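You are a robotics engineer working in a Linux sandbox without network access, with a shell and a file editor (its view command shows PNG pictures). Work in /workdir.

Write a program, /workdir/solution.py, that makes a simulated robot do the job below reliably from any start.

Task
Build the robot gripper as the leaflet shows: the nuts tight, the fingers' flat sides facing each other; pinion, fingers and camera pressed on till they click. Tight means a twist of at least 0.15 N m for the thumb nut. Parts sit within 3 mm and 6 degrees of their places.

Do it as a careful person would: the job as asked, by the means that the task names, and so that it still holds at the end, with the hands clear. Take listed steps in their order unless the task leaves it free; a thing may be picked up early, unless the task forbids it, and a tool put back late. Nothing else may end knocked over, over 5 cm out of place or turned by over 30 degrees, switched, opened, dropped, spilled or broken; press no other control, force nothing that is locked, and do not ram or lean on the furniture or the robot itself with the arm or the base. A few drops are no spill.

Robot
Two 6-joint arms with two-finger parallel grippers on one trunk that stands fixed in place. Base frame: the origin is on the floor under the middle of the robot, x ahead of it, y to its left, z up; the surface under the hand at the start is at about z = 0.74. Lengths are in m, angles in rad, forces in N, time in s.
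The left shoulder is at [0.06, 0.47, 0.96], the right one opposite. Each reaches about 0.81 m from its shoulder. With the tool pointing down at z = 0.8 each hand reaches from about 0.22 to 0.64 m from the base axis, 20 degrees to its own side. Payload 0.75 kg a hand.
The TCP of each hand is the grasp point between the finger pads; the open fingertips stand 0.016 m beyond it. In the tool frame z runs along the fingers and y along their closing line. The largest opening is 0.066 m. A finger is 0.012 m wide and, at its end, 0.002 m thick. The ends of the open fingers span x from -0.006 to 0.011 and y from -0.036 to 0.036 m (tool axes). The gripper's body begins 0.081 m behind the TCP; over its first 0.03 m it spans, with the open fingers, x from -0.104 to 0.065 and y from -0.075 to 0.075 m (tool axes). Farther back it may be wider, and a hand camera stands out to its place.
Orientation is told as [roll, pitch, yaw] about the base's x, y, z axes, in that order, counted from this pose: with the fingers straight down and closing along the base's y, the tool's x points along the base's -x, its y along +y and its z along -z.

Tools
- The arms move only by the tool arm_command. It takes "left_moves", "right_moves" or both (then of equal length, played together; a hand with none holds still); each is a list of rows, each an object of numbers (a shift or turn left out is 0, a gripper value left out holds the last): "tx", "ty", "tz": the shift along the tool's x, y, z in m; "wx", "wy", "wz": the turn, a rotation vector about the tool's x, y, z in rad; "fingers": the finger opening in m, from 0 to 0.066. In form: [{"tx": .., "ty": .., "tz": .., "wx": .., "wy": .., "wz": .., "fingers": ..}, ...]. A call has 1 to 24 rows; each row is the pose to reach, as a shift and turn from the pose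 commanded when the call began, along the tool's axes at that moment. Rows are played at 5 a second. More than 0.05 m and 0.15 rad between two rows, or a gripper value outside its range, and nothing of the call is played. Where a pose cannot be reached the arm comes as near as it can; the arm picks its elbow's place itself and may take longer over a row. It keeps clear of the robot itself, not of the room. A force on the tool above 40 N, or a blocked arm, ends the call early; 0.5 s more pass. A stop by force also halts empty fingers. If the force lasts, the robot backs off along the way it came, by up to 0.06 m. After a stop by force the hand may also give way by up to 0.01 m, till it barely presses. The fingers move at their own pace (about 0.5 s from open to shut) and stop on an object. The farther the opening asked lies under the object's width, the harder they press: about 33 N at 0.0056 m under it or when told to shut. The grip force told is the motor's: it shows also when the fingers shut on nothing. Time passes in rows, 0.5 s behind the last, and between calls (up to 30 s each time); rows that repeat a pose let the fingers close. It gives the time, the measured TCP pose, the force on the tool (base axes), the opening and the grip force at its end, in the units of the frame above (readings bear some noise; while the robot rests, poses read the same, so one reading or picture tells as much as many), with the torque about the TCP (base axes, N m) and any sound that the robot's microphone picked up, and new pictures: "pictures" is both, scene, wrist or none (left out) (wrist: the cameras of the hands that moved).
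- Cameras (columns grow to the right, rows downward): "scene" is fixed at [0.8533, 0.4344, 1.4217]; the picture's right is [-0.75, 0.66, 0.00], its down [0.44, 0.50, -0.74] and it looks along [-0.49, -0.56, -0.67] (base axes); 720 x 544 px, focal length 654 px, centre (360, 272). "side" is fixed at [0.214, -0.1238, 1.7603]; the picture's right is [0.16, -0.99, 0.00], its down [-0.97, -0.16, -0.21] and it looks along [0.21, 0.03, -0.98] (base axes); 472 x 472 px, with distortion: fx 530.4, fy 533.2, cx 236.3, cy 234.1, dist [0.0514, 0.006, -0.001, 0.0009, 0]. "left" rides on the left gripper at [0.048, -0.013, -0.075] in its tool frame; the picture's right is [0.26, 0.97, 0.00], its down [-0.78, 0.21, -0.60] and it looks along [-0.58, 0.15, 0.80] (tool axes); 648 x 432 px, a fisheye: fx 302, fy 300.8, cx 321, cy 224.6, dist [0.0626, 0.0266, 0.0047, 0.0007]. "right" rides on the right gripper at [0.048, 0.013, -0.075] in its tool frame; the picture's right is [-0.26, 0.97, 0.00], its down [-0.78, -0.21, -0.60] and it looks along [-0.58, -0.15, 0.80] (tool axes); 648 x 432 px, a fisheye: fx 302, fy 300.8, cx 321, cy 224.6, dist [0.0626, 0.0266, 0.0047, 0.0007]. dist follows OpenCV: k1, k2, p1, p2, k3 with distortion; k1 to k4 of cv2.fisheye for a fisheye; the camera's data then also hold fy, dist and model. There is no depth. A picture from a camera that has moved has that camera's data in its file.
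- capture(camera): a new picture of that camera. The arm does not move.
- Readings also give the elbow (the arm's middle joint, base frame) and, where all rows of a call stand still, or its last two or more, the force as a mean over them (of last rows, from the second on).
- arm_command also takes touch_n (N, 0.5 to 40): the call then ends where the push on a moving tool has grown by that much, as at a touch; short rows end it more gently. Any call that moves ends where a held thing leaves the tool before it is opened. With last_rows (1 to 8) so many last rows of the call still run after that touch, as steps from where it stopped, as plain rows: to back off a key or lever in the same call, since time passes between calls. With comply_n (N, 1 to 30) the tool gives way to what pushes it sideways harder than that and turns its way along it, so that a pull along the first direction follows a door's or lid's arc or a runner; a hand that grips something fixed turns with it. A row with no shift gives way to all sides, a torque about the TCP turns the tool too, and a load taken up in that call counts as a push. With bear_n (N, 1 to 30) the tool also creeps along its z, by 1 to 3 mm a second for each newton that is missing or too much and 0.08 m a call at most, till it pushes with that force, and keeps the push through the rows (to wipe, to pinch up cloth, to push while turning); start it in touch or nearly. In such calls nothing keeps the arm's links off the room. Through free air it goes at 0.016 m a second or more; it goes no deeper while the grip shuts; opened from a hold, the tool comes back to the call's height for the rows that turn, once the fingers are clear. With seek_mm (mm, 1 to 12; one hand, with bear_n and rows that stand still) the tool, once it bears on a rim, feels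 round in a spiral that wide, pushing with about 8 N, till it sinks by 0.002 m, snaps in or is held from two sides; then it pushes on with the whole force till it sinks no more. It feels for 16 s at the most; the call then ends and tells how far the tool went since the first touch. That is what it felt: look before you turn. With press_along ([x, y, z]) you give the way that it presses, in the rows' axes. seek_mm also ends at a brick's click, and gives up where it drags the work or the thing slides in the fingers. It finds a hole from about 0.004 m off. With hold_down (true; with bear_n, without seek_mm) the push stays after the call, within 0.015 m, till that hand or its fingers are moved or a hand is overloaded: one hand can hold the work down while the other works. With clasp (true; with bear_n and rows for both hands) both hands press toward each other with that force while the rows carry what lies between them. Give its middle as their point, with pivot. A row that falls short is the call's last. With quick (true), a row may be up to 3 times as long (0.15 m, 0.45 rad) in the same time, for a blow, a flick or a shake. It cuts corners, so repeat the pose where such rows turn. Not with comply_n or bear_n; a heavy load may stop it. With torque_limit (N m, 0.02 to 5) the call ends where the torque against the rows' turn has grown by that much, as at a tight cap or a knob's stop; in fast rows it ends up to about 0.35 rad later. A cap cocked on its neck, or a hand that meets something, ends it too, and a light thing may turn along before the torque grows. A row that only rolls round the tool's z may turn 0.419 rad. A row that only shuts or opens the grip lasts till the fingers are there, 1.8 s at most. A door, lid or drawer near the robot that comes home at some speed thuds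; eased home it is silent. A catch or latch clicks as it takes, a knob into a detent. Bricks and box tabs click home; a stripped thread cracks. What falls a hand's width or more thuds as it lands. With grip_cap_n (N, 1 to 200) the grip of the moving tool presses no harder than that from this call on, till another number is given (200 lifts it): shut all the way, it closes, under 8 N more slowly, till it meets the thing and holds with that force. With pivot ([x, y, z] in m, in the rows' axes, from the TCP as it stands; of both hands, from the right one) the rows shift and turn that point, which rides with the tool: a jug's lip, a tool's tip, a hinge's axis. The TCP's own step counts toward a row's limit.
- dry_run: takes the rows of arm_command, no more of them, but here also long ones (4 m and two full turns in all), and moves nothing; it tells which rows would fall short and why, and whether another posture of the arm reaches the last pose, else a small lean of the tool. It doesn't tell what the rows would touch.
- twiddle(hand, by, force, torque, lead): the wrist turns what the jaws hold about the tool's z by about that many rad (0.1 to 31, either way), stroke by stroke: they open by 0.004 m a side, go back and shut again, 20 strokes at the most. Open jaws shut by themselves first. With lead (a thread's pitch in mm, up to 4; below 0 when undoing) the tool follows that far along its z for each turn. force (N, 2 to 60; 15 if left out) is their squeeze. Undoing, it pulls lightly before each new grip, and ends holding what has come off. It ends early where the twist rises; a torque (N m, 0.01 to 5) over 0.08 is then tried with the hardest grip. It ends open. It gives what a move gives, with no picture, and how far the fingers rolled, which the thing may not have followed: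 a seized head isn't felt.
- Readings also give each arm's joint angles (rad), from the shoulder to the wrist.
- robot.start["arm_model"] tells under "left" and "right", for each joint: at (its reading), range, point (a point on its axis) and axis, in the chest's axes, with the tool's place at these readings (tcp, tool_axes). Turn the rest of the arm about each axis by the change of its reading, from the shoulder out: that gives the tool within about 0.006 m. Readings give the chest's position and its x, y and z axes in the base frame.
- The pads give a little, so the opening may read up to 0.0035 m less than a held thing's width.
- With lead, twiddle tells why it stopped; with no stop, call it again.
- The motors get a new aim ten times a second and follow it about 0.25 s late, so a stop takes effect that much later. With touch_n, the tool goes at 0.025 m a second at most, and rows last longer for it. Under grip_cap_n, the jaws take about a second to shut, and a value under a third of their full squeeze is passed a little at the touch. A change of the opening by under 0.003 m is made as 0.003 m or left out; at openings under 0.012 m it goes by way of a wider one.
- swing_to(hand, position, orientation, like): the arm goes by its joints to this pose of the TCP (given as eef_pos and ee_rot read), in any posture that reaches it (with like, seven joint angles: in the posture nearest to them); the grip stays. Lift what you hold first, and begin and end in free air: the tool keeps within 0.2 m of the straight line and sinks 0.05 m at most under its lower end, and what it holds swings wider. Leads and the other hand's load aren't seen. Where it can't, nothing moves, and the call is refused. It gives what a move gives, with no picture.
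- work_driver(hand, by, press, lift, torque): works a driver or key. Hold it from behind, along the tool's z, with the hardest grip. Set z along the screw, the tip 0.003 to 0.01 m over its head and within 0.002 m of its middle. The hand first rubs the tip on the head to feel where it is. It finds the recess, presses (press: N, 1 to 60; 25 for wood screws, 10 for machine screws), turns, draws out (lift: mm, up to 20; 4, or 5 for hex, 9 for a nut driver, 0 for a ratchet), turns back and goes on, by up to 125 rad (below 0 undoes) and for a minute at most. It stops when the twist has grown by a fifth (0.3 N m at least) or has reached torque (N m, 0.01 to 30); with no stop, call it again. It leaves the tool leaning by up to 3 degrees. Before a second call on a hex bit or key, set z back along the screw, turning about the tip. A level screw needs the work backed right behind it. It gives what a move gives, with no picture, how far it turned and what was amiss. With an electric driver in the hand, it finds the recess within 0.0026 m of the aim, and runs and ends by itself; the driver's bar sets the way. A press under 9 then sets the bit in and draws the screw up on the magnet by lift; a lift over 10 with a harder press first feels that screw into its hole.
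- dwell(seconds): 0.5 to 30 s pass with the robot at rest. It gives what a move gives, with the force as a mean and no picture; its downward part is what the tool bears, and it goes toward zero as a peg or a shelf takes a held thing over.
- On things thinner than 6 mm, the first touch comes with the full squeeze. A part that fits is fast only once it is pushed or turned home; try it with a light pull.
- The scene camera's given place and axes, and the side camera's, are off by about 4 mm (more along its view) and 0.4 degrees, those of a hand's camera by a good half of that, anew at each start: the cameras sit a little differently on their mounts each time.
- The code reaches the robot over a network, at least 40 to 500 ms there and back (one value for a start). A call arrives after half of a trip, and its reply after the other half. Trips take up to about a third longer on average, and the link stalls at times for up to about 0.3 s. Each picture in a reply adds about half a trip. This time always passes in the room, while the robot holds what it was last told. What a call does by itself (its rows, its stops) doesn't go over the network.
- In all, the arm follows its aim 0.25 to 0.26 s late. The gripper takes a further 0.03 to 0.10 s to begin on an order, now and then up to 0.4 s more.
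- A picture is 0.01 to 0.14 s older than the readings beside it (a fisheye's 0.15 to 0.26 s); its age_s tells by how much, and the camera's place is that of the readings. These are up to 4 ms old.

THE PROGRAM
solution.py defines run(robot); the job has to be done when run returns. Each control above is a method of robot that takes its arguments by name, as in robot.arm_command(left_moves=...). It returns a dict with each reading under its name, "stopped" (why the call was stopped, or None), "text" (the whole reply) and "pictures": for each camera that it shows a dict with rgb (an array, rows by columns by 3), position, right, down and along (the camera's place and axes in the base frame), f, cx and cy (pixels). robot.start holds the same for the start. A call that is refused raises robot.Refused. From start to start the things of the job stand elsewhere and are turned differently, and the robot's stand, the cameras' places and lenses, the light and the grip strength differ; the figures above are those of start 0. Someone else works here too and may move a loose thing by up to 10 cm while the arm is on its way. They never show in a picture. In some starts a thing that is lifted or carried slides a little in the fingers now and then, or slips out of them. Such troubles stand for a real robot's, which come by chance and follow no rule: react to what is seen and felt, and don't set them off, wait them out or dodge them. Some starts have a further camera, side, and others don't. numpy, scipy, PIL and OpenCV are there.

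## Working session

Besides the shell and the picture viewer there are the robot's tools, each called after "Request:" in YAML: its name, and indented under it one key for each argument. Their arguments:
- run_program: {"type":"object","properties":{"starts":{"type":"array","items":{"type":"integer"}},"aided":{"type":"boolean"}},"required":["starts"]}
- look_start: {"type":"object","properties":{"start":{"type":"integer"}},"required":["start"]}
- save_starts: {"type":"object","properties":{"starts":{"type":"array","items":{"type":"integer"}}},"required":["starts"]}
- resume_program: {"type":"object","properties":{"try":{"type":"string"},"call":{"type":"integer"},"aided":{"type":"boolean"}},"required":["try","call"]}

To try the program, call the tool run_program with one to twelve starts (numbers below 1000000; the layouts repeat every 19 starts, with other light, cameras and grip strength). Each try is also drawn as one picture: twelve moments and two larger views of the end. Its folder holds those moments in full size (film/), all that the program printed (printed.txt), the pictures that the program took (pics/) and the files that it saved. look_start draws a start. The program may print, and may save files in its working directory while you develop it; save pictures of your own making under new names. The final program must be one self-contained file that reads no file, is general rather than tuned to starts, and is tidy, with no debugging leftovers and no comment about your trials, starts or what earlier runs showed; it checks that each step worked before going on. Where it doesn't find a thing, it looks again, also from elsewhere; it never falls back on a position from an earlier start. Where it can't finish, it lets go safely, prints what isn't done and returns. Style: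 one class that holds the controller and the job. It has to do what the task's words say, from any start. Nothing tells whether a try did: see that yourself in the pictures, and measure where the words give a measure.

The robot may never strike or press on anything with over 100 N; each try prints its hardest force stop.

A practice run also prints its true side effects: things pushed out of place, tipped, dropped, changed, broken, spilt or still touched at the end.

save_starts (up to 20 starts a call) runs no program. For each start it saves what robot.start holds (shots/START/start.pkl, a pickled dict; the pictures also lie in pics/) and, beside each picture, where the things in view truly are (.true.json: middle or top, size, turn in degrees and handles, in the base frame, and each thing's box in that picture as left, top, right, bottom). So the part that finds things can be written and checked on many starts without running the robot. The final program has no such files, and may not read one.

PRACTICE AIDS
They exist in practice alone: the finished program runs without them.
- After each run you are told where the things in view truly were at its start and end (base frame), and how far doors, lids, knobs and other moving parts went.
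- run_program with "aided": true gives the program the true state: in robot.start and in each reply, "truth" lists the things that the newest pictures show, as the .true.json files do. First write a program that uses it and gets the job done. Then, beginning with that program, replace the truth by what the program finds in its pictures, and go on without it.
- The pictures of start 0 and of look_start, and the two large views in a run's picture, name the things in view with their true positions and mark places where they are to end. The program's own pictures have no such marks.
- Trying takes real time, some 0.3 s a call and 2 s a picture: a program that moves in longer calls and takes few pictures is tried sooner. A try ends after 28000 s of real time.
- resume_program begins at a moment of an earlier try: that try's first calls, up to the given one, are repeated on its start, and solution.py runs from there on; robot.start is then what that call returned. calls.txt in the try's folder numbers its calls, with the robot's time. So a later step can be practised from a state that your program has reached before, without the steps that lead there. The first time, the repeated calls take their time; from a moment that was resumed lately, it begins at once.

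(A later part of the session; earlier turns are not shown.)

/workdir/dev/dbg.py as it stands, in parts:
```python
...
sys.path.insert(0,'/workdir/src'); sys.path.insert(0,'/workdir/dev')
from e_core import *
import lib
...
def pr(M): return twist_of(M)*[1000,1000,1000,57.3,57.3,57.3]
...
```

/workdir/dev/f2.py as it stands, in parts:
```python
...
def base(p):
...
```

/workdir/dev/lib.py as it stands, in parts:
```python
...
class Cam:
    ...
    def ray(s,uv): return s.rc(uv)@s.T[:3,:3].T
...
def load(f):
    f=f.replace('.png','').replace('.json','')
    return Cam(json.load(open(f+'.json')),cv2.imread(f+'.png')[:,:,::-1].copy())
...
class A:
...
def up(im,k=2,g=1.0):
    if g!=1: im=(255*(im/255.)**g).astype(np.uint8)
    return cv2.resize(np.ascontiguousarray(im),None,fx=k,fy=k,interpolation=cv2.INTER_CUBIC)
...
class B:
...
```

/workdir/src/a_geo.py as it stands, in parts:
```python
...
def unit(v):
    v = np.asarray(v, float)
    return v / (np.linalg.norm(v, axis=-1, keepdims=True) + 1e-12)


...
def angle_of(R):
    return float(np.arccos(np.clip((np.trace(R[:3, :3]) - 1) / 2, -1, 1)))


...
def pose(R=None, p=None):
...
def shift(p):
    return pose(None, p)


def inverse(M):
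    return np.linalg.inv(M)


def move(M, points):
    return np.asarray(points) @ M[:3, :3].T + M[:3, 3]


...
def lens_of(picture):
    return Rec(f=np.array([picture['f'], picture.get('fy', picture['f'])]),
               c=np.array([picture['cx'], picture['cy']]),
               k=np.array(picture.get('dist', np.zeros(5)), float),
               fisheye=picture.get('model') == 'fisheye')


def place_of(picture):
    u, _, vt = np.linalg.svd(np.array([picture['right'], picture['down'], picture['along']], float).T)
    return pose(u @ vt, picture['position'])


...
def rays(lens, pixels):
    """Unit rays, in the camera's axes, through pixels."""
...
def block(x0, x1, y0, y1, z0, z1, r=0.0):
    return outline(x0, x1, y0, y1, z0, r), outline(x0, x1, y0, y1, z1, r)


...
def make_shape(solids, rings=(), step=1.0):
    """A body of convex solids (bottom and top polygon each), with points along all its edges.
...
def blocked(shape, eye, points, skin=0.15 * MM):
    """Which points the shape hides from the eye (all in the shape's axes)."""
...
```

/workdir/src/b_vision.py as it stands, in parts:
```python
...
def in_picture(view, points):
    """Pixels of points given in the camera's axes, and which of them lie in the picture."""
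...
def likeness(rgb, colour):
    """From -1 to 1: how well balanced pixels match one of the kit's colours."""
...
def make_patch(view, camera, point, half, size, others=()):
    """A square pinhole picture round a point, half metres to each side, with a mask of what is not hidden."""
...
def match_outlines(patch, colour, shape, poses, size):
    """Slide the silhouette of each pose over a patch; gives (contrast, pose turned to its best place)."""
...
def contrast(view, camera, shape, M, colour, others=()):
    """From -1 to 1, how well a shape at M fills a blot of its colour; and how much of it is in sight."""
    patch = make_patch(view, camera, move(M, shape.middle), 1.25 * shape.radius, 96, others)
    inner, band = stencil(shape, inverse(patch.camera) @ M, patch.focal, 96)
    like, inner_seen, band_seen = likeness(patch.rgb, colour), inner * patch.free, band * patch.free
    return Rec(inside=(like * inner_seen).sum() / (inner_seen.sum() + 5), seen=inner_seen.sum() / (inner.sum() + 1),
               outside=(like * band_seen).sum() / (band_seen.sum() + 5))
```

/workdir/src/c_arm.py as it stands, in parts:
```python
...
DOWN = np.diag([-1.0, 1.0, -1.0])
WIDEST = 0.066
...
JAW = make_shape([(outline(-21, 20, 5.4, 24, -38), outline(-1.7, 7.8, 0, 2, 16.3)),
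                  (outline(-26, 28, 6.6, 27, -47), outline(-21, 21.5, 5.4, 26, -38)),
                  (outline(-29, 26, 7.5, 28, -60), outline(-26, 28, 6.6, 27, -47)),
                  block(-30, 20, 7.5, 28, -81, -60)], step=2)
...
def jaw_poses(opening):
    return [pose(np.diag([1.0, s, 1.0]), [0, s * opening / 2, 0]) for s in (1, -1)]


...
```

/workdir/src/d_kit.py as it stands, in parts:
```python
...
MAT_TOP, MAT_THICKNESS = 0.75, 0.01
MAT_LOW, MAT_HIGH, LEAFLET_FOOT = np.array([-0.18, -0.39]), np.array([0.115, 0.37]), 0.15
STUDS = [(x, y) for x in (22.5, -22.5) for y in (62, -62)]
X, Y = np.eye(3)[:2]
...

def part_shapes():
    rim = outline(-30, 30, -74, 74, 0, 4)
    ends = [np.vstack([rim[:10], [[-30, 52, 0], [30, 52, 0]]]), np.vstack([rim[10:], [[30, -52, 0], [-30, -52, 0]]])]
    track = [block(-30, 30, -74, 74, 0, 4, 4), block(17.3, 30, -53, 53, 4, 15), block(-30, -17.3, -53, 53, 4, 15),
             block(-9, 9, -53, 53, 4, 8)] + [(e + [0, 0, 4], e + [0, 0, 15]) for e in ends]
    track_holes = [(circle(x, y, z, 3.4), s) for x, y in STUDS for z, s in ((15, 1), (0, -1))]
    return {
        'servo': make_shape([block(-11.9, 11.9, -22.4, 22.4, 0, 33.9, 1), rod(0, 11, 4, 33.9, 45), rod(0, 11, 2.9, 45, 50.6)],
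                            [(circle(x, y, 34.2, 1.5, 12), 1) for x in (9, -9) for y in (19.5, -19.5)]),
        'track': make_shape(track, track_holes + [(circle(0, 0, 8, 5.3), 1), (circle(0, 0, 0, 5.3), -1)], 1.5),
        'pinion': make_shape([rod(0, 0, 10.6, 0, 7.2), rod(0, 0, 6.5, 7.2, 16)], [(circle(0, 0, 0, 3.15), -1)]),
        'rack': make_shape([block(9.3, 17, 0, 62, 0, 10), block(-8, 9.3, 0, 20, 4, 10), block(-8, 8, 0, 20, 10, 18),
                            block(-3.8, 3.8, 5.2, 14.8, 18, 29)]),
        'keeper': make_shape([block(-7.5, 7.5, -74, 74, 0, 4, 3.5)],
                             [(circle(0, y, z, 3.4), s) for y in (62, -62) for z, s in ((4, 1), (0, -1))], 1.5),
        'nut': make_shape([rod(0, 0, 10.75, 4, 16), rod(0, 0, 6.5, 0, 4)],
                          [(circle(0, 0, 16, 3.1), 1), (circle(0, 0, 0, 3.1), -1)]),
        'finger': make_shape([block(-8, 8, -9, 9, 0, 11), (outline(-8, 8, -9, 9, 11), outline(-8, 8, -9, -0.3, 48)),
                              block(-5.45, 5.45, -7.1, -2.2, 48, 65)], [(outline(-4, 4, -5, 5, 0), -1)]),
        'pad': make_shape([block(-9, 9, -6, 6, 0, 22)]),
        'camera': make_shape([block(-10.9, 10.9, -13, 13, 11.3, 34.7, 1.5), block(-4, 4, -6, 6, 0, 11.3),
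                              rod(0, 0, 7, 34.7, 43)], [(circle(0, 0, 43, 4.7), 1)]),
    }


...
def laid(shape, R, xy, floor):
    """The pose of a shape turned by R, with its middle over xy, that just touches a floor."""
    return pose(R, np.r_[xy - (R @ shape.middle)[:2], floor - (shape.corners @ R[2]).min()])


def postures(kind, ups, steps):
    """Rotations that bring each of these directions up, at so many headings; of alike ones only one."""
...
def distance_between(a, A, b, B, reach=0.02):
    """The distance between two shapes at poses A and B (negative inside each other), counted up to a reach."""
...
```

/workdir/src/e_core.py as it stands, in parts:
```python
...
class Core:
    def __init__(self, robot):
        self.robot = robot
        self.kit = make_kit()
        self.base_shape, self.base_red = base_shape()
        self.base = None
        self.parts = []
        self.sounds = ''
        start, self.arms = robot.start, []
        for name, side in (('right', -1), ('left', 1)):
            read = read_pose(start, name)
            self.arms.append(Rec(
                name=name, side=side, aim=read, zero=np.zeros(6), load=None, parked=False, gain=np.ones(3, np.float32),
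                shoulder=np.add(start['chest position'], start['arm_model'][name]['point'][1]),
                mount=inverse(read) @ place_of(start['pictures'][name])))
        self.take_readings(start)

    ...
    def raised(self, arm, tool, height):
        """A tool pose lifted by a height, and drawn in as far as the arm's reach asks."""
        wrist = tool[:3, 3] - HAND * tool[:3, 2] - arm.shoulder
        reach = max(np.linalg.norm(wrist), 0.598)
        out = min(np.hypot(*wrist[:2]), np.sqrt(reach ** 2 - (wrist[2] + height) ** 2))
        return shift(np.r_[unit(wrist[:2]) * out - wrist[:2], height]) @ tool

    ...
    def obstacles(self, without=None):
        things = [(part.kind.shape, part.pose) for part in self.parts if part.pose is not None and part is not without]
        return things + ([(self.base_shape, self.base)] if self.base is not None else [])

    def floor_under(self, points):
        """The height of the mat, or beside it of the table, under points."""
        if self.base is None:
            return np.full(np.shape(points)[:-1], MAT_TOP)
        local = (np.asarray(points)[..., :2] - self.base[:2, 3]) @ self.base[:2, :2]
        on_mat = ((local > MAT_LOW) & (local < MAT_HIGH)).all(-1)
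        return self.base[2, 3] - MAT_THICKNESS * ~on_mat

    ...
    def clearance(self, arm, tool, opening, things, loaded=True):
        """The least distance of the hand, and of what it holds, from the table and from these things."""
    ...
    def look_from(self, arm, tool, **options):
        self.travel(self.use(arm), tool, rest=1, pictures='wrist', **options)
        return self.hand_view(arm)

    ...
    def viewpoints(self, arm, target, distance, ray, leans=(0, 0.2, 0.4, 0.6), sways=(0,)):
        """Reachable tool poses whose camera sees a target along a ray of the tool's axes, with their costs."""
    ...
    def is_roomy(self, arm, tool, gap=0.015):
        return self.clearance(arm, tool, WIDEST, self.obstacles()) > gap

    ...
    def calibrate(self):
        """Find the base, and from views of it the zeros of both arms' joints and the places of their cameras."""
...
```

View /workdir/tmp/a.png

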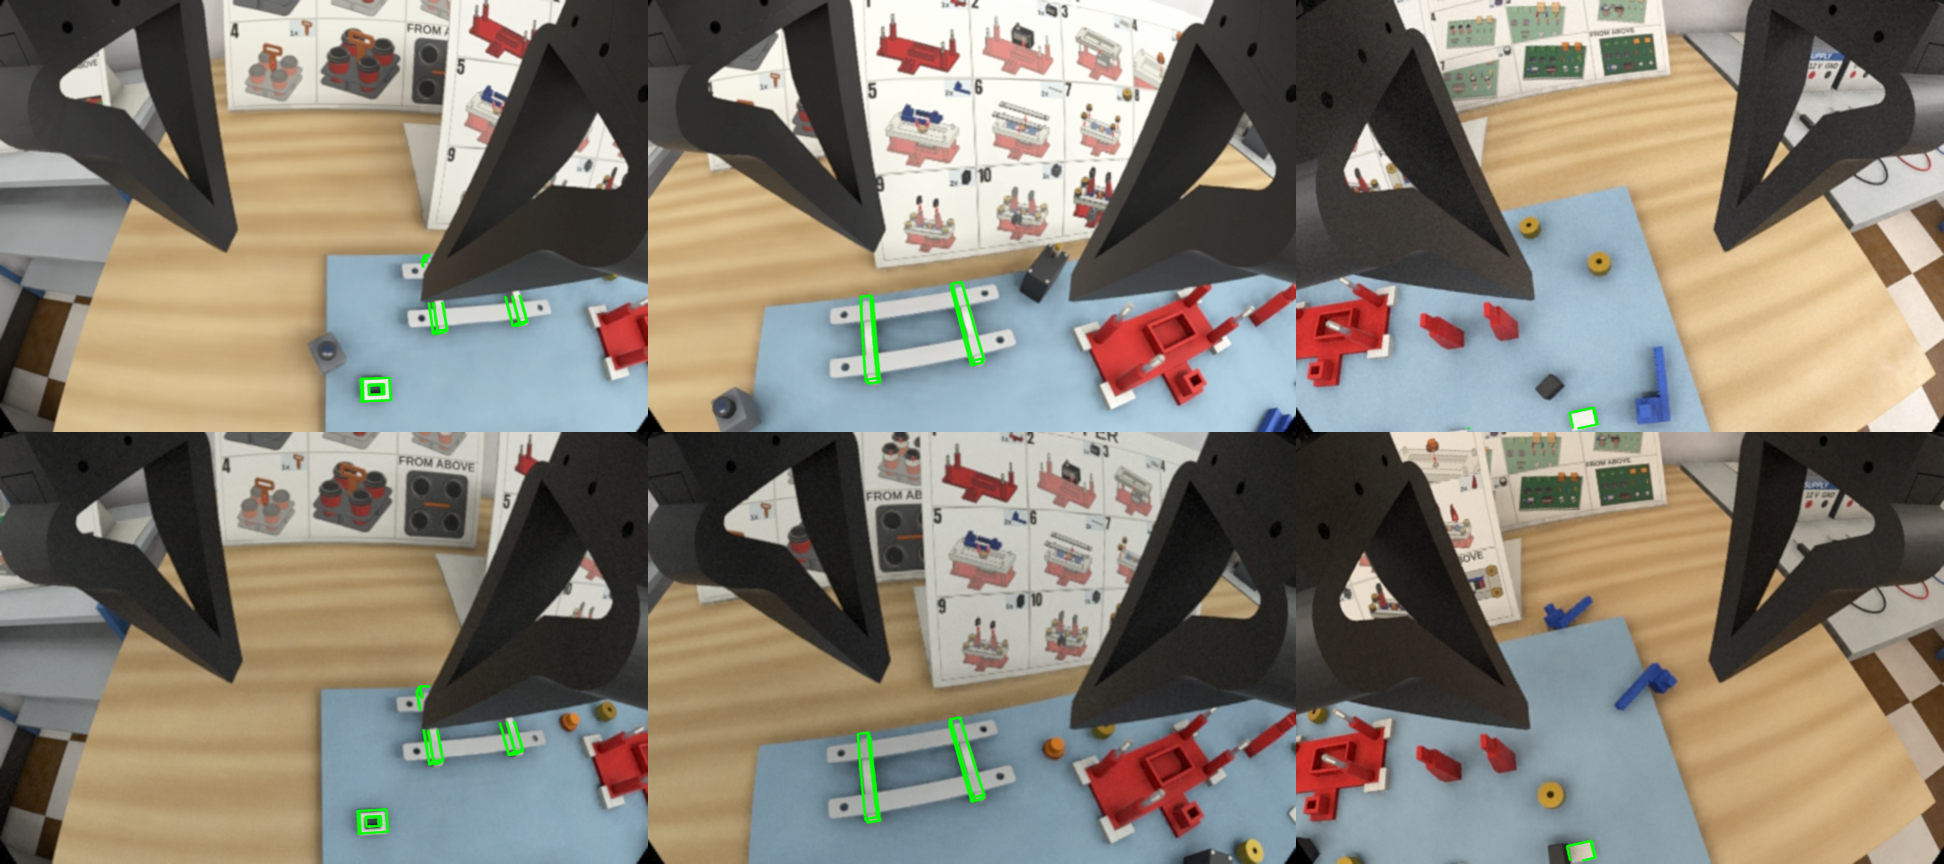

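```bash
cd /workdir; python - <<'E'
import re
s=open('src/d_kit.py').read()
s=s.replace("MAT_LOW, MAT_HIGH, LEAFLET_FOOT = np.array([-0.18, -0.39]), np.array([0.115, 0.37]), 0.15\n",
"MAT_LOW, MAT_HIGH, LEAFLET_FOOT = np.array([-0.185, -0.36]), np.array([0.115, 0.36]), 0.145\nWORK_LOW, WORK_HIGH = np.array([-0.21, -0.46]), np.array([LEAFLET_FOOT, 0.46])\nRAIL_TOP = 0.012\n")
s=s.replace('''def part_shapes():''','''def fixture_shapes():
    """What is fixed on the mat: two rails and a socket that stand up, two plates and a label that lie flat."""
    return (make_shape([block(30, 106, y - 4, y + 4, 0, 12) for y in (180, 260)], step=3),
            make_shape([block(-24, -6, 309, 331, 0, 14)], step=3),
            make_shape([block(-127, -111, y - 11, y + 11, 0, 1) for y in (-152, -262)] + [block(-180, -162, -67, 67, 0, 0.5)], step=5))


def part_shapes():''')
open('src/d_kit.py','w').write(s)
s=open('src/e_core.py').read()
s=s.replace("        self.base = None\n        self.parts = []\n","        self.fixtures = fixture_shapes()\n        self.base = None\n        self.parts = []\n")
s=s.replace("        return things + ([(self.base_shape, self.base)] if self.base is not None else [])",
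"        return things + [(shape, self.base) for shape in (self.base_shape, *self.fixtures[:2]) if self.base is not None]")
s=s.replace("""        things = [(part.kind.shape, part.pose) for part in self.parts if part.pose is not None and part is not without]""",
"""        things = [(part.kind.shape, part.pose) for part in self.parts if part is not without]""")
open('src/e_core.py','w').write(s)
E
cat > src/f_find.py <<'E'
from e_core import *


class Finder(Core):

    # ------------------------------------------------------------ finding the loose parts

    def known_things(self, without=None):
        return self.obstacles(without) + [(self.fixtures[2], self.base)]

    def blots(self, view, colour):
        """Blots of a colour that nothing known explains: a point behind each one's middle, its radius and its area."""
        mask = likeness(view.image[::2, ::2] * view.gain, colour) > 0.2
        cells = np.argwhere(mask)
        eye, ways = view.camera[:3, 3], rays(view.lens, cells[:, ::-1] * 2.0) @ view.camera[:3, :3].T
        lengths = (self.base[2, 3] - eye[2]) / np.minimum(ways[:, 2], -0.05)
        ground = eye + ways * lengths[:, None]
        local = move(inverse(self.base), ground)[:, :2]
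        keep = (lengths < 0.45) & ((local > WORK_LOW) & (local < WORK_HIGH + (0.01, 0))).all(1)
        keep &= in_picture(view, move(inverse(view.camera), ground))[1]
        for shape, M in [(shape, view.camera @ N) for shape, N, _ in view.covers] + self.known_things():
            back = inverse(M)
            keep[keep] = ~blocked(shape, move(back, eye), move(back, ground[keep]), -1.5 * MM)
        mask[tuple(cells[~keep].T)] = False
        count, labels = cv2.connectedComponents(cv2.morphologyEx(mask.astype(np.uint8), cv2.MORPH_OPEN, np.ones((2, 2))))
        found = []
        for label in range(1, count):
            own = labels[tuple(cells.T)] == label
            if own.any():
                way, length = unit(ways[own].max(0) + ways[own].min(0)), lengths[own].mean()
                found.append(Rec(view=view, point=eye + way * length, area=own.sum() * (2 * length / view.lens.f[0]) ** 2,
                                 radius=np.linalg.norm(ways[own] - way, axis=1).max() * length, cost=length / -way[2]))
        return found

    def on_ray(self, kind, R, eye, point):
        """The pose of a part, turned by R, that rests on the table with its middle on a ray."""
        shape, floor = kind.shape, self.base[2, 3]
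        for _ in range(2):
            height = floor + (R @ shape.middle)[2] - (shape.corners @ R[2]).min()
            xy = (eye + (point - eye) * (height - eye[2]) / (point - eye)[2])[:2]
            corners = move(laid(shape, R, xy, 0), shape.corners)
            floor = (self.floor_under(corners) - corners[:, 2]).max()
            rails = self.fixtures[0]
            if kind.name == 'keeper' and (np.abs(move(inverse(self.base), np.r_[xy, 0]) - rails.middle)[:2] < 0.04).all():
                floor = self.base[2, 3] + RAIL_TOP
        return laid(shape, R, xy, floor)

    def rate(self, view, kind, found, others):
        """How surely a fit shows the part: by the blot that it fills and by the edges that it lies on."""
        seen = contrast(view, view.camera, kind.shape, found.pose, kind.colour, others)
        return (0.3 * seen.inside - 0.3 * seen.outside + 0.6 * found.support) * min(1, 0.3 + seen.seen)

    def identify(self, view, kind, point, slack, ups, others):
        """The poses, best first, in which a part may lie near a point with one of these directions up."""
        shape, eye, size = kind.shape, view.camera[:3, 3], 40 if kind.shape.radius < 0.03 else 56
        poses = [self.on_ray(kind, R, eye, point) for R in postures(kind, ups, 12 * int(1.5 + shape.radius / 0.018))]
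        half = 1.25 * shape.radius
        patch = make_patch(view, view.camera, move(poses[0], shape.middle), half + slack, int(size * (1 + slack / half)), others)
        tried, found = [], []
        for _, M, way in match_outlines(patch, kind.colour, shape, poses, size):
            if len(tried) < 5 and all(unlike(kind, M, other) > 0.35 for other in tried):
                tried.append(M)
                M = self.on_ray(kind, M[:3, :3], eye, move(M, shape.middle) + way)
                tilt = 0.03 if ups is kind.rests else 0.15
                found.append(self.refit(view, kind, M, (0.004, 0.004, 0.0015, tilt, tilt, 0.2), others))
        return sorted(found, key=lambda item: -item.score)

    def refit(self, view, kind, M, spread, others):
        wide = 3.0 + 0.002 * view.lens.f[0] / np.linalg.norm(M[:3, 3] - view.camera[:3, 3])
        found = fit([(kind.shape, np.eye(4))], M, [(view, view.camera)], spread, (wide, 4, 3, 3, 2, 1.5, 1, 1), kind.colour, others)
        return Rec(kind=kind, pose=found.pose, score=self.rate(view, kind, found, others), support=found.support, placed=False)

    def recognise(self, view, kind, point, slack, others):
        """The likeliest pose of a part near a point: at rest on a face, or else leaning on something."""
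        best = self.identify(view, kind, point, slack, kind.rests, others)[0]
        if 0.3 < best.score < 0.75:
            leaning = self.identify(view, kind, move(best.pose, kind.shape.middle), 0.4 * kind.shape.radius, kind.leans, others)[0]
            if leaning.score > best.score + 0.05:
                best = leaning
        return best

    def take_stock(self, views):
        """Add the loose parts that these views show and that are not known yet."""
        for kind in sorted(self.kit.values(), key=lambda kind: -kind.shape.radius):
            sides = np.sort(kind.shape.high - kind.shape.low)
            rated = []
            while sum(part.kind is kind for part in self.parts) < kind.count:
                blots = [blot for view in views for blot in self.blots(view, kind.colour)
                         if 0.25 * sides[0] * sides[1] < blot.area < 8 * sides[1] * sides[2]]
                taken = []
                for blot in sorted(blots, key=lambda blot: blot.cost):
                    if not any(r.view is blot.view and abs(r.area - blot.area) < 1e-9 for r in rated):
                        if any(np.linalg.norm(point - blot.point) < blot.radius + 0.01 for point in taken):
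                            continue
                        slack = max(0.008, blot.radius - 0.5 * kind.shape.radius)
                        blot.part = self.recognise(blot.view, kind, blot.point, slack, self.known_things())
                        self.note('blot', blot)
                        rated.append(blot)
                        if blot.part.score > 0.7:
                            taken.append(blot.point)
                before = len(self.parts)
                for part in sorted((r.part for r in rated), key=lambda part: -part.score):
                    if part.score > 0.45 and sum(p.kind is kind for p in self.parts) < kind.count and all(
                            distance_between(kind.shape, part.pose, *thing) > -2 * MM and part.pose is not thing[1]
                            and np.linalg.norm(move(part.pose, kind.shape.middle) - move(thing[1], thing[0].middle)) > 0.012
                            for thing in self.obstacles()):
                        self.parts.append(part)
                if len(self.parts) == before:
                    break

    def survey_poses(self, low, high):
        """Few tool poses, each with its arm, from which the hand cameras see all of a rectangle on the table."""
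        xs, ys = (np.linspace(a + 0.02, b - 0.02, int((b - a) / 0.025)) for a, b in zip(low, high))
        cells = move(self.base, np.stack([*np.meshgrid(xs, ys), np.zeros((len(ys), len(xs)))], -1).reshape(-1, 3))
        round_ = np.array([(0.025, 0, 0), (-0.025, 0, 0), (0, 0.025, 0), (0, -0.025, 0), (0, 0, 0.03)])
        options = []
        for arm in self.arms:
            for target in cells[np.random.default_rng(len(self.sounds)).permutation(len(cells))[:40]]:
                for cost, tool in self.viewpoints(arm, target, 0.26, (-0.3, 0, 1), (-0.35, 0, 0.35))[:24:4]:
                    if cost < 1 and tool[1, 3] * arm.side > -0.12 and self.clearance(arm, tool, WIDEST, []) > 0.019:
                        seen = Rec(image=np.empty((*arm.picture_size, 0)), lens=arm.lens)
                        points = move(inverse(tool @ arm.mount), cells[:, None] + round_)
                        free = in_picture(seen, points)[1].all(1)
                        ways = cells - (tool @ arm.mount)[:3, 3]
                        free &= (np.linalg.norm(ways, axis=1) < 0.36) & (unit(ways)[:, 2] < -0.65)
                        for N in jaw_poses(WIDEST):
                            back = inverse(N) @ arm.mount
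                            free[free] = ~blocked(JAW, back[:3, 3], move(back, points[free].reshape(-1, 3))).reshape(-1, 5).any(1)
                        options.append((free, cost, arm, tool))
        unseen, chosen = np.ones(len(cells), bool), []
        while options and len(chosen) < 12:
            free, _, arm, tool = max(options, key=lambda o: (o[0] & unseen).sum() * (1 - 0.3 * o[1]))
            if (free & unseen).sum() < 3:
                break
            unseen &= ~free
            chosen.append((arm, tool))
        return sorted(chosen, key=lambda item: (item[0].parked, item[0].side, -abs(item[1][1, 3])))

    def survey(self):
        """Look over the whole work area and find the loose parts anew."""
        views = [self.look_from(arm, tool, fingers=WIDEST) for arm, tool in self.survey_poses(WORK_LOW, WORK_HIGH)]
        self.parts = [part for part in self.parts if part.placed]
        self.note('survey', views)
        self.take_stock(views)
E
cat >> src/d_kit.py <<'E'


def unlike(kind, A, B):
    """The angle between two poses of a part, short of the turns that leave it alike."""
    traces = np.einsum('ij,nji->n', A[:3, :3].T @ B[:3, :3], kind.alike[:, :3, :3])
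    return float(np.arccos(np.clip((traces.max() - 1) / 2, -1, 1)))
E
python - <<'E'
s=open('/workdir/src/e_core.py').read()
s=s.replace("""                mount=inverse(read) @ place_of(start['pictures'][name])))""","""                mount=inverse(read) @ place_of(start['pictures'][name]), lens=lens_of(start['pictures'][name]),
                picture_size=np.shape(start['pictures'][name]['rgb'])[:2]))""")
open('/workdir/src/e_core.py','w').write(s)
s=open('/workdir/dev/dbg.py').read()
s=s.replace("from e_core import *","import glob,importlib\n_top=importlib.import_module(sorted(os.path.basename(f)[:-3] for f in glob.glob('/workdir/src/?_*.py'))[-1]); globals().update({k:v for k,v in vars(_top).items() if not k.startswith('__')})")
s+='''
NAMES={'servo':'servo','rack track':'track','rack':'rack','keeper strip':'keeper','fingertip pad':'pad','pinion':'pinion','finger':'finger','thumb nut':'nut','wrist camera':'camera'}
class FakeRobot:
    def __init__(s,n): s.start=pickle.load(open(f'/workdir/shots/{n%19}/start.pkl','rb'))
def truth_of(n):
    out={}
    for f in glob.glob(f'/workdir/shots/{n%19}/pics/*.true.json'):
        for t in __import__('json').load(open(f))['things']:
            if t['name'] in NAMES: out[(t['name'],tuple(t['centre']))]=t
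    return list(out.values())
def compare(parts,truth):
    for t in truth:
        c=[p for p in parts if p.kind.name==NAMES[t['name']]]
        d=[(move(p.pose,p.kind.shape.middle)-t['centre'])*1e3 for p in c]
        if not c or min(np.linalg.norm(x) for x in d)>15: print('   MISSING',t['name'],t['centre'],t['tilt']); continue
        i=np.argmin([np.linalg.norm(x) for x in d]); p=c[i]; tilt=np.degrees(np.arccos(p.pose[2,2]))
        bad=abs(tilt-t['tilt'])>8 and not(p.kind.name=='keeper' and tilt>170)
        if bad or p.score<0.7 or np.linalg.norm(d[i])>9: print('  ',p.kind.name,'score %.2f sup %.2f'%(p.score,p.support),d[i].round(),'tilt %.0f true %.0f'%(tilt,t['tilt']))
'''
open('/workdir/dev/dbg.py','w').write(s)
E
cat > dev/t_stock.py <<'E'
import sys; sys.path.insert(0,'/workdir/dev')
from dbg import *
class T(Finder):
    def note(s,tag,*a):
        if tag=='blot' and '-v' in sys.argv: b=a[0]; print(b.part.kind.name,move(inverse(s.base),b.point)*1e3,'area %.0f score %.2f sup %.2f'%(b.area*1e6,b.part.score,b.part.support))
for r in sys.argv[1:]:
    if r[0]=='-': continue
    n=int(r.split('start')[1]); c=T(FakeRobot(n))
    c.base,V,_=pickle.load(open(f'/workdir/runs/{r}/views.pkl','rb'))
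    for v in V: v.image=v.image.astype('f4')
    t=time.process_time(); c.take_stock(V); print(r,len(c.parts),time.process_time()-t, [round(p.score,2) for p in c.parts]); compare(c.parts,truth_of(n))
    if '-p' in sys.argv:
        t=time.process_time(); P=c.survey_poses(WORK_LOW,WORK_HIGH); print(len(P),time.process_time()-t)
        for a,M in P: print(a.name,pr(M@pose(DOWN)))
E
python dev/t_stock.py 013_start0 -v -p
```

```text
track [-95.82 167.79  -1.4 ] area 1051 score 0.23 sup 0.14
track [ 50.17 221.38  -0.54] area 1113 score 0.59 sup 0.50
track [ 49.21 281.97  -0.15] area 353 score 0.22 sup 0.08
track [ 70.3  155.46  -0.16] area 1198 score 0.27 sup 0.24
track [-114.1   217.04   -3.51] area 10215 score 1.06 sup 0.83
track [ 99.02 221.67  -0.51] area 992 score 0.60 sup 0.50
track [ 98.69 281.71   0.02] area 322 score 0.18 sup 0.11
track [ 49.44 220.24  -0.35] area 982 score 0.51 sup 0.43
track [ 150.99 -113.5    -0.86] area 1481 score 0.72 sup 0.73
track [ 57.34 221.78  -0.34] area 948 score 0.69 sup 0.64
track [ 66.2  157.3    2.01] area 748 score 0.69 sup 0.72
track [ 54.35 220.27  -0.21] area 777 score 0.75 sup 0.67
track [157.42 136.6   -5.8 ] area 2232 score 0.67 sup 0.69
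track [ 56.69 284.37  -0.  ] area 315 score 0.21 sup 0.17
track [ 49.4  150.23   0.94] area 589 score 0.69 sup 0.72
track [107.14 221.55  -0.67] area 1014 score 0.65 sup 0.59
track [104.16 220.35  -0.31] area 822 score 0.30 sup 0.29
track [ 59.3  156.48   1.45] area 444 score 0.80 sup 0.66
track [107.52 285.57  -0.18] area 325 score 0.18 sup 0.14
track [103.79 150.57   0.21] area 435 score 0.22 sup 0.20
track [153.83 225.15  -0.02] area 391 score 0.63 sup 0.53
track [153.61  95.67   0.35] area 306 score 0.28 sup 0.29
track [155.31 175.52  -2.22] area 1379 score 0.72 sup 0.65
track [151.89 -10.25  -1.99] area 1325 score 0.61 sup 0.46
keeper [  8.35 356.65   0.13] area 66 score 0.52 sup 0.64
keeper [ 50.17 221.38  -0.54] area 1113 score 0.92 sup 0.73
keeper [ 49.21 281.97  -0.15] area 353 score 0.68 sup 0.37
keeper [ 70.3  155.46  -0.16] area 1198 score 0.61 sup 0.30
keeper [ 48.46 276.73  -0.12] area 220 score 0.67 sup 0.37
keeper [ 99.02 221.67  -0.51] area 992 score 0.78 sup 0.61
keeper [ 98.69 281.71   0.02] area 322 score 0.63 sup 0.42
keeper [ 97.9  277.56   0.05] area 169 score 0.23 sup 0.22
keeper [ 15.61 370.83   0.2 ] area 16 score 0.13 sup 0.13
keeper [  8.93 384.77  -0.22] area 25 score 0.09 sup 0.10
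keeper [ 150.99 -113.5    -0.86] area 1481 score 0.60 sup 0.53
keeper [ 53.71 277.15   0.02] area 223 score 0.67 sup 0.36
keeper [ 66.2  157.3    2.01] area 748 score 0.65 sup 0.56
keeper [ 56.69 284.37  -0.  ] area 315 score 0.67 sup 0.36
keeper [153.36 242.91  -0.03] area 95 score 0.55 sup 0.38
keeper [103.01 277.03   0.41] area 207 score 0.73 sup 0.52
keeper [ 49.4  150.23   0.94] area 589 score 0.90 sup 0.74
keeper [154.2  -29.59  -3.48] area 3059 score 0.71 sup 0.57
keeper [103.79 150.57   0.21] area 435 score 0.84 sup 0.65
keeper [153.83 225.15  -0.02] area 391 score 0.75 sup 0.57
keeper [153.61  95.67   0.35] area 306 score 0.65 sup 0.49
keeper [ 46.12 170.79   0.2 ] area 176 score 0.22 sup 0.29
keeper [148.46 137.62  -0.01] area 54 score 0.67 sup 0.53
rack [-105.85 -322.03   -0.5 ] area 990 score 0.98 sup 0.74
rack [-127.63  -56.63    0.89] area 970 score 1.03 sup 0.80
rack [ -83.   -342.89    0.17] area 279 score 0.57 sup 0.58
servo [ 21.63 361.95  -0.21] area 339 score 0.40 sup 0.33
servo [ -86.79 -238.75   -0.11] area 341 score 0.30 sup 0.26
servo [ -86.04 -248.44    0.01] area 475 score 0.29 sup 0.24
servo [ 25.16 362.81  -0.79] area 706 score 0.52 sup 0.30
servo [ 22.15 373.88   0.22] area 1062 score 0.63 sup 0.41
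servo [106.82  85.63  -0.09] area 1539 score 0.88 sup 0.70
servo [ 29.03 368.08   0.62] area 922 score 0.51 sup 0.35
servo [-168.36 -152.16   -0.1 ] area 437 score 0.28 sup 0.24
finger [ -17.46 -161.33    0.35] area 645 score 0.94 sup 0.69
finger [ -23.78 -196.94    0.67] area 183 score 0.57 sup 0.73
finger [ -17.88 -200.6     0.15] area 746 score 0.93 sup 0.65
camera [ 19.07 360.23  -0.06] area 752 score 0.87 sup 0.75
camera [ -85.92 -237.71   -0.03] area 362 score 0.42 sup 0.30
camera [ -85.58 -248.65   -0.59] area 457 score 0.47 sup 0.32
camera [137.38 103.95   0.55] area 184 score 0.45 sup 0.36
camera [-170.47 -158.05   -0.5 ] area 288 score 0.49 sup 0.45
nut [  17.81 -302.76   -0.12] area 361 score 0.99 sup 0.79
nut [  66.77 -140.     -0.13] area 347 score 0.92 sup 0.64
nut [  79.32 -245.77   -0.01] area 356 score 0.88 sup 0.62
nut [75.86 35.24  0.33] area 176 score 0.87 sup 0.59
nut [92.51 18.29 -0.97] area 155 score 0.92 sup 0.74
pinion [-75.67 339.75  -0.08] area 222 score 0.56 sup 0.34
pad [ -86.79 -238.75   -0.11] area 341 score 0.99 sup 0.77
pad [109.19 109.96  -0.21] area 77 score 0.50 sup 0.29
pad [ 41.08 250.46  -0.17] area 73 score 0.29 sup 0.43
pad [ 86.53 230.93  -3.67] area 222 score 0.27 sup 0.55
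pad [106.48  76.72  -0.13] area 103 score 0.52 sup 0.70
pad [136.11 103.41  -0.05] area 167 score 0.80 sup 0.73
pad [-168.36 -152.16   -0.1 ] area 437 score 0.90 sup 0.68
013_start0 16 112.967466867 [np.float64(1.06), np.float64(0.92), np.float64(0.84), np.float64(1.03), np.float64(0.98), np.float64(0.88), np.float64(0.94), np.float64(0.93), np.float64(0.87), np.float64(0.99), np.float64(0.92), np.float64(0.92), np.float64(0.88), np.float64(0.56), np.float64(0.99), np.float64(0.9)]
   servo score 0.88 sup 0.70 [ 7. -7. -7.] tilt 86 true 0
   pad score 0.99 sup 0.77 [ 2. -2. -3.] tilt 178 true 0
   MISSING keeper strip [0.552, 0.115, 0.764] 0
   pinion score 0.56 sup 0.34 [6. 0. 0.] tilt 90 true 0
   nut score 0.88 sup 0.62 [ 2. -3.  0.] tilt 15 true 0
   nut score 0.92 sup 0.74 [ 4. -4.  0.] tilt 43 true 0
   nut score 0.92 sup 0.64 [ 5. -3. -1.] tilt 18 true 0
9 0.8028188850000078
right [ 562.29 -458.02  922.74    0.      0.    -45.  ]
right [ 415.89 -339.05  922.74    0.      0.    -30.  ]
right [ 422.68 -335.95  922.74    0.      0.     15.  ]
right [ 322.41 -202.96  922.74    0.      0.      0.  ]
right [395.89 -77.7  922.74   0.     0.     0.  ]
left [444.15 290.61 906.3  -16.47 -13.02  59.37]
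left [431.65 159.27 922.22   0.     0.   -30.  ]
left [375.23 113.57 921.63  11.29  16.85 -29.69]
left [304.34  54.21 922.22   0.     0.   -15.  ]
```

```bash
cd /workdir; cat >> dev/dbg.py <<'E'

def pack(v):
    return dict(png=cv2.imencode('.png',v.raw)[1],lens=v.lens,camera=v.camera,gain=v.gain,arm=v.arm.name,mount=v.arm.mount,tool=v.tool,opening=v.opening,read=v.read)
def unpack(d):
    raw=cv2.imdecode(d['png'],1)
    return Rec(rgb=raw,image=cv2.GaussianBlur(raw.astype('f4'),(0,0),0.7),lens=d['lens'],camera=d['camera'],gain=d['gain'],tool=d['tool'],opening=d['opening'],mount=d['mount'],name=d['arm'],
               covers=[(JAW,inverse(d['mount'])@N,0.7*MM) for N in jaw_poses(d['opening'])])
E
cat > solution.py <<'E'
import sys; sys.path.insert(0,'/workdir/dev')
from dbg import *
class T(Finder):
    def hand_view(s,arm,picture=None):
        v=Finder.hand_view(s,arm,picture); v.raw=np.asarray(s.reply['pictures'][arm.name]['rgb']); s.eat(s.reply); return v
    def eat(s,r):
        for t in r.get('truth') or []:
            if t['name'] not in NAMES: continue
            same=[x for x in s.truth if x['name']==t['name']]
            if any(np.linalg.norm(np.subtract(x['centre'],t['centre']))<0.004 for x in same): continue
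            s.truth.append(t)
def run(robot):
    c=T(robot); c.truth=[]; c.eat(robot.start); c.calibrate()
    S=[pack(c.look_from(a,M,fingers=WIDEST)) for a,M in c.survey_poses(WORK_LOW,WORK_HIGH)]
    C=[]; rng=np.random.default_rng(0)
    for t in sorted(c.truth,key=lambda t:-t['centre'][1]):
        p=np.array(t['centre']); arm=c.arms[int(p[1]>0)]; prev=None
        for k in range(2):
            ch=[(co,M) for co,M in c.viewpoints(arm,p,0.2 if t['size'][0]>0.1 else 0.165,(-0.45,0,1),(0,0.25,0.5)) if M[2,3]>0.8]
            ch.sort(key=lambda x:x[0]-(0 if prev is None else min(1.2,angle_of(prev.T@x[1]))))
            M=next((M for _,M in ch if c.is_roomy(arm,M) and (M[2,3]>0.825 or t['name']!='finger')),None)
            if M is None: print('none',t); continue
            c.parts=[Rec(kind=c.kit[NAMES[x['name']]],pose=shift(np.array(x['centre'])-c.kit[NAMES[x['name']]].shape.middle)) for x in c.truth if x['name'] in('finger','servo','wrist camera')]
            if not c.is_roomy(arm,M): M=c.raised(arm,M,0.04)
            v=c.look_from(arm,M); prev=M; C.append((t,pack(v),c.reply.get('truth')))
    pickle.dump((c.base,S,C,c.truth),open('data.pkl','wb')); print(len(c.truth),len(S),len(C),c.reply['time_s'])
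E
df -h /workdir | tail -1
```

```text
/dev/vda        252G  2.2G   80G   3% /
```

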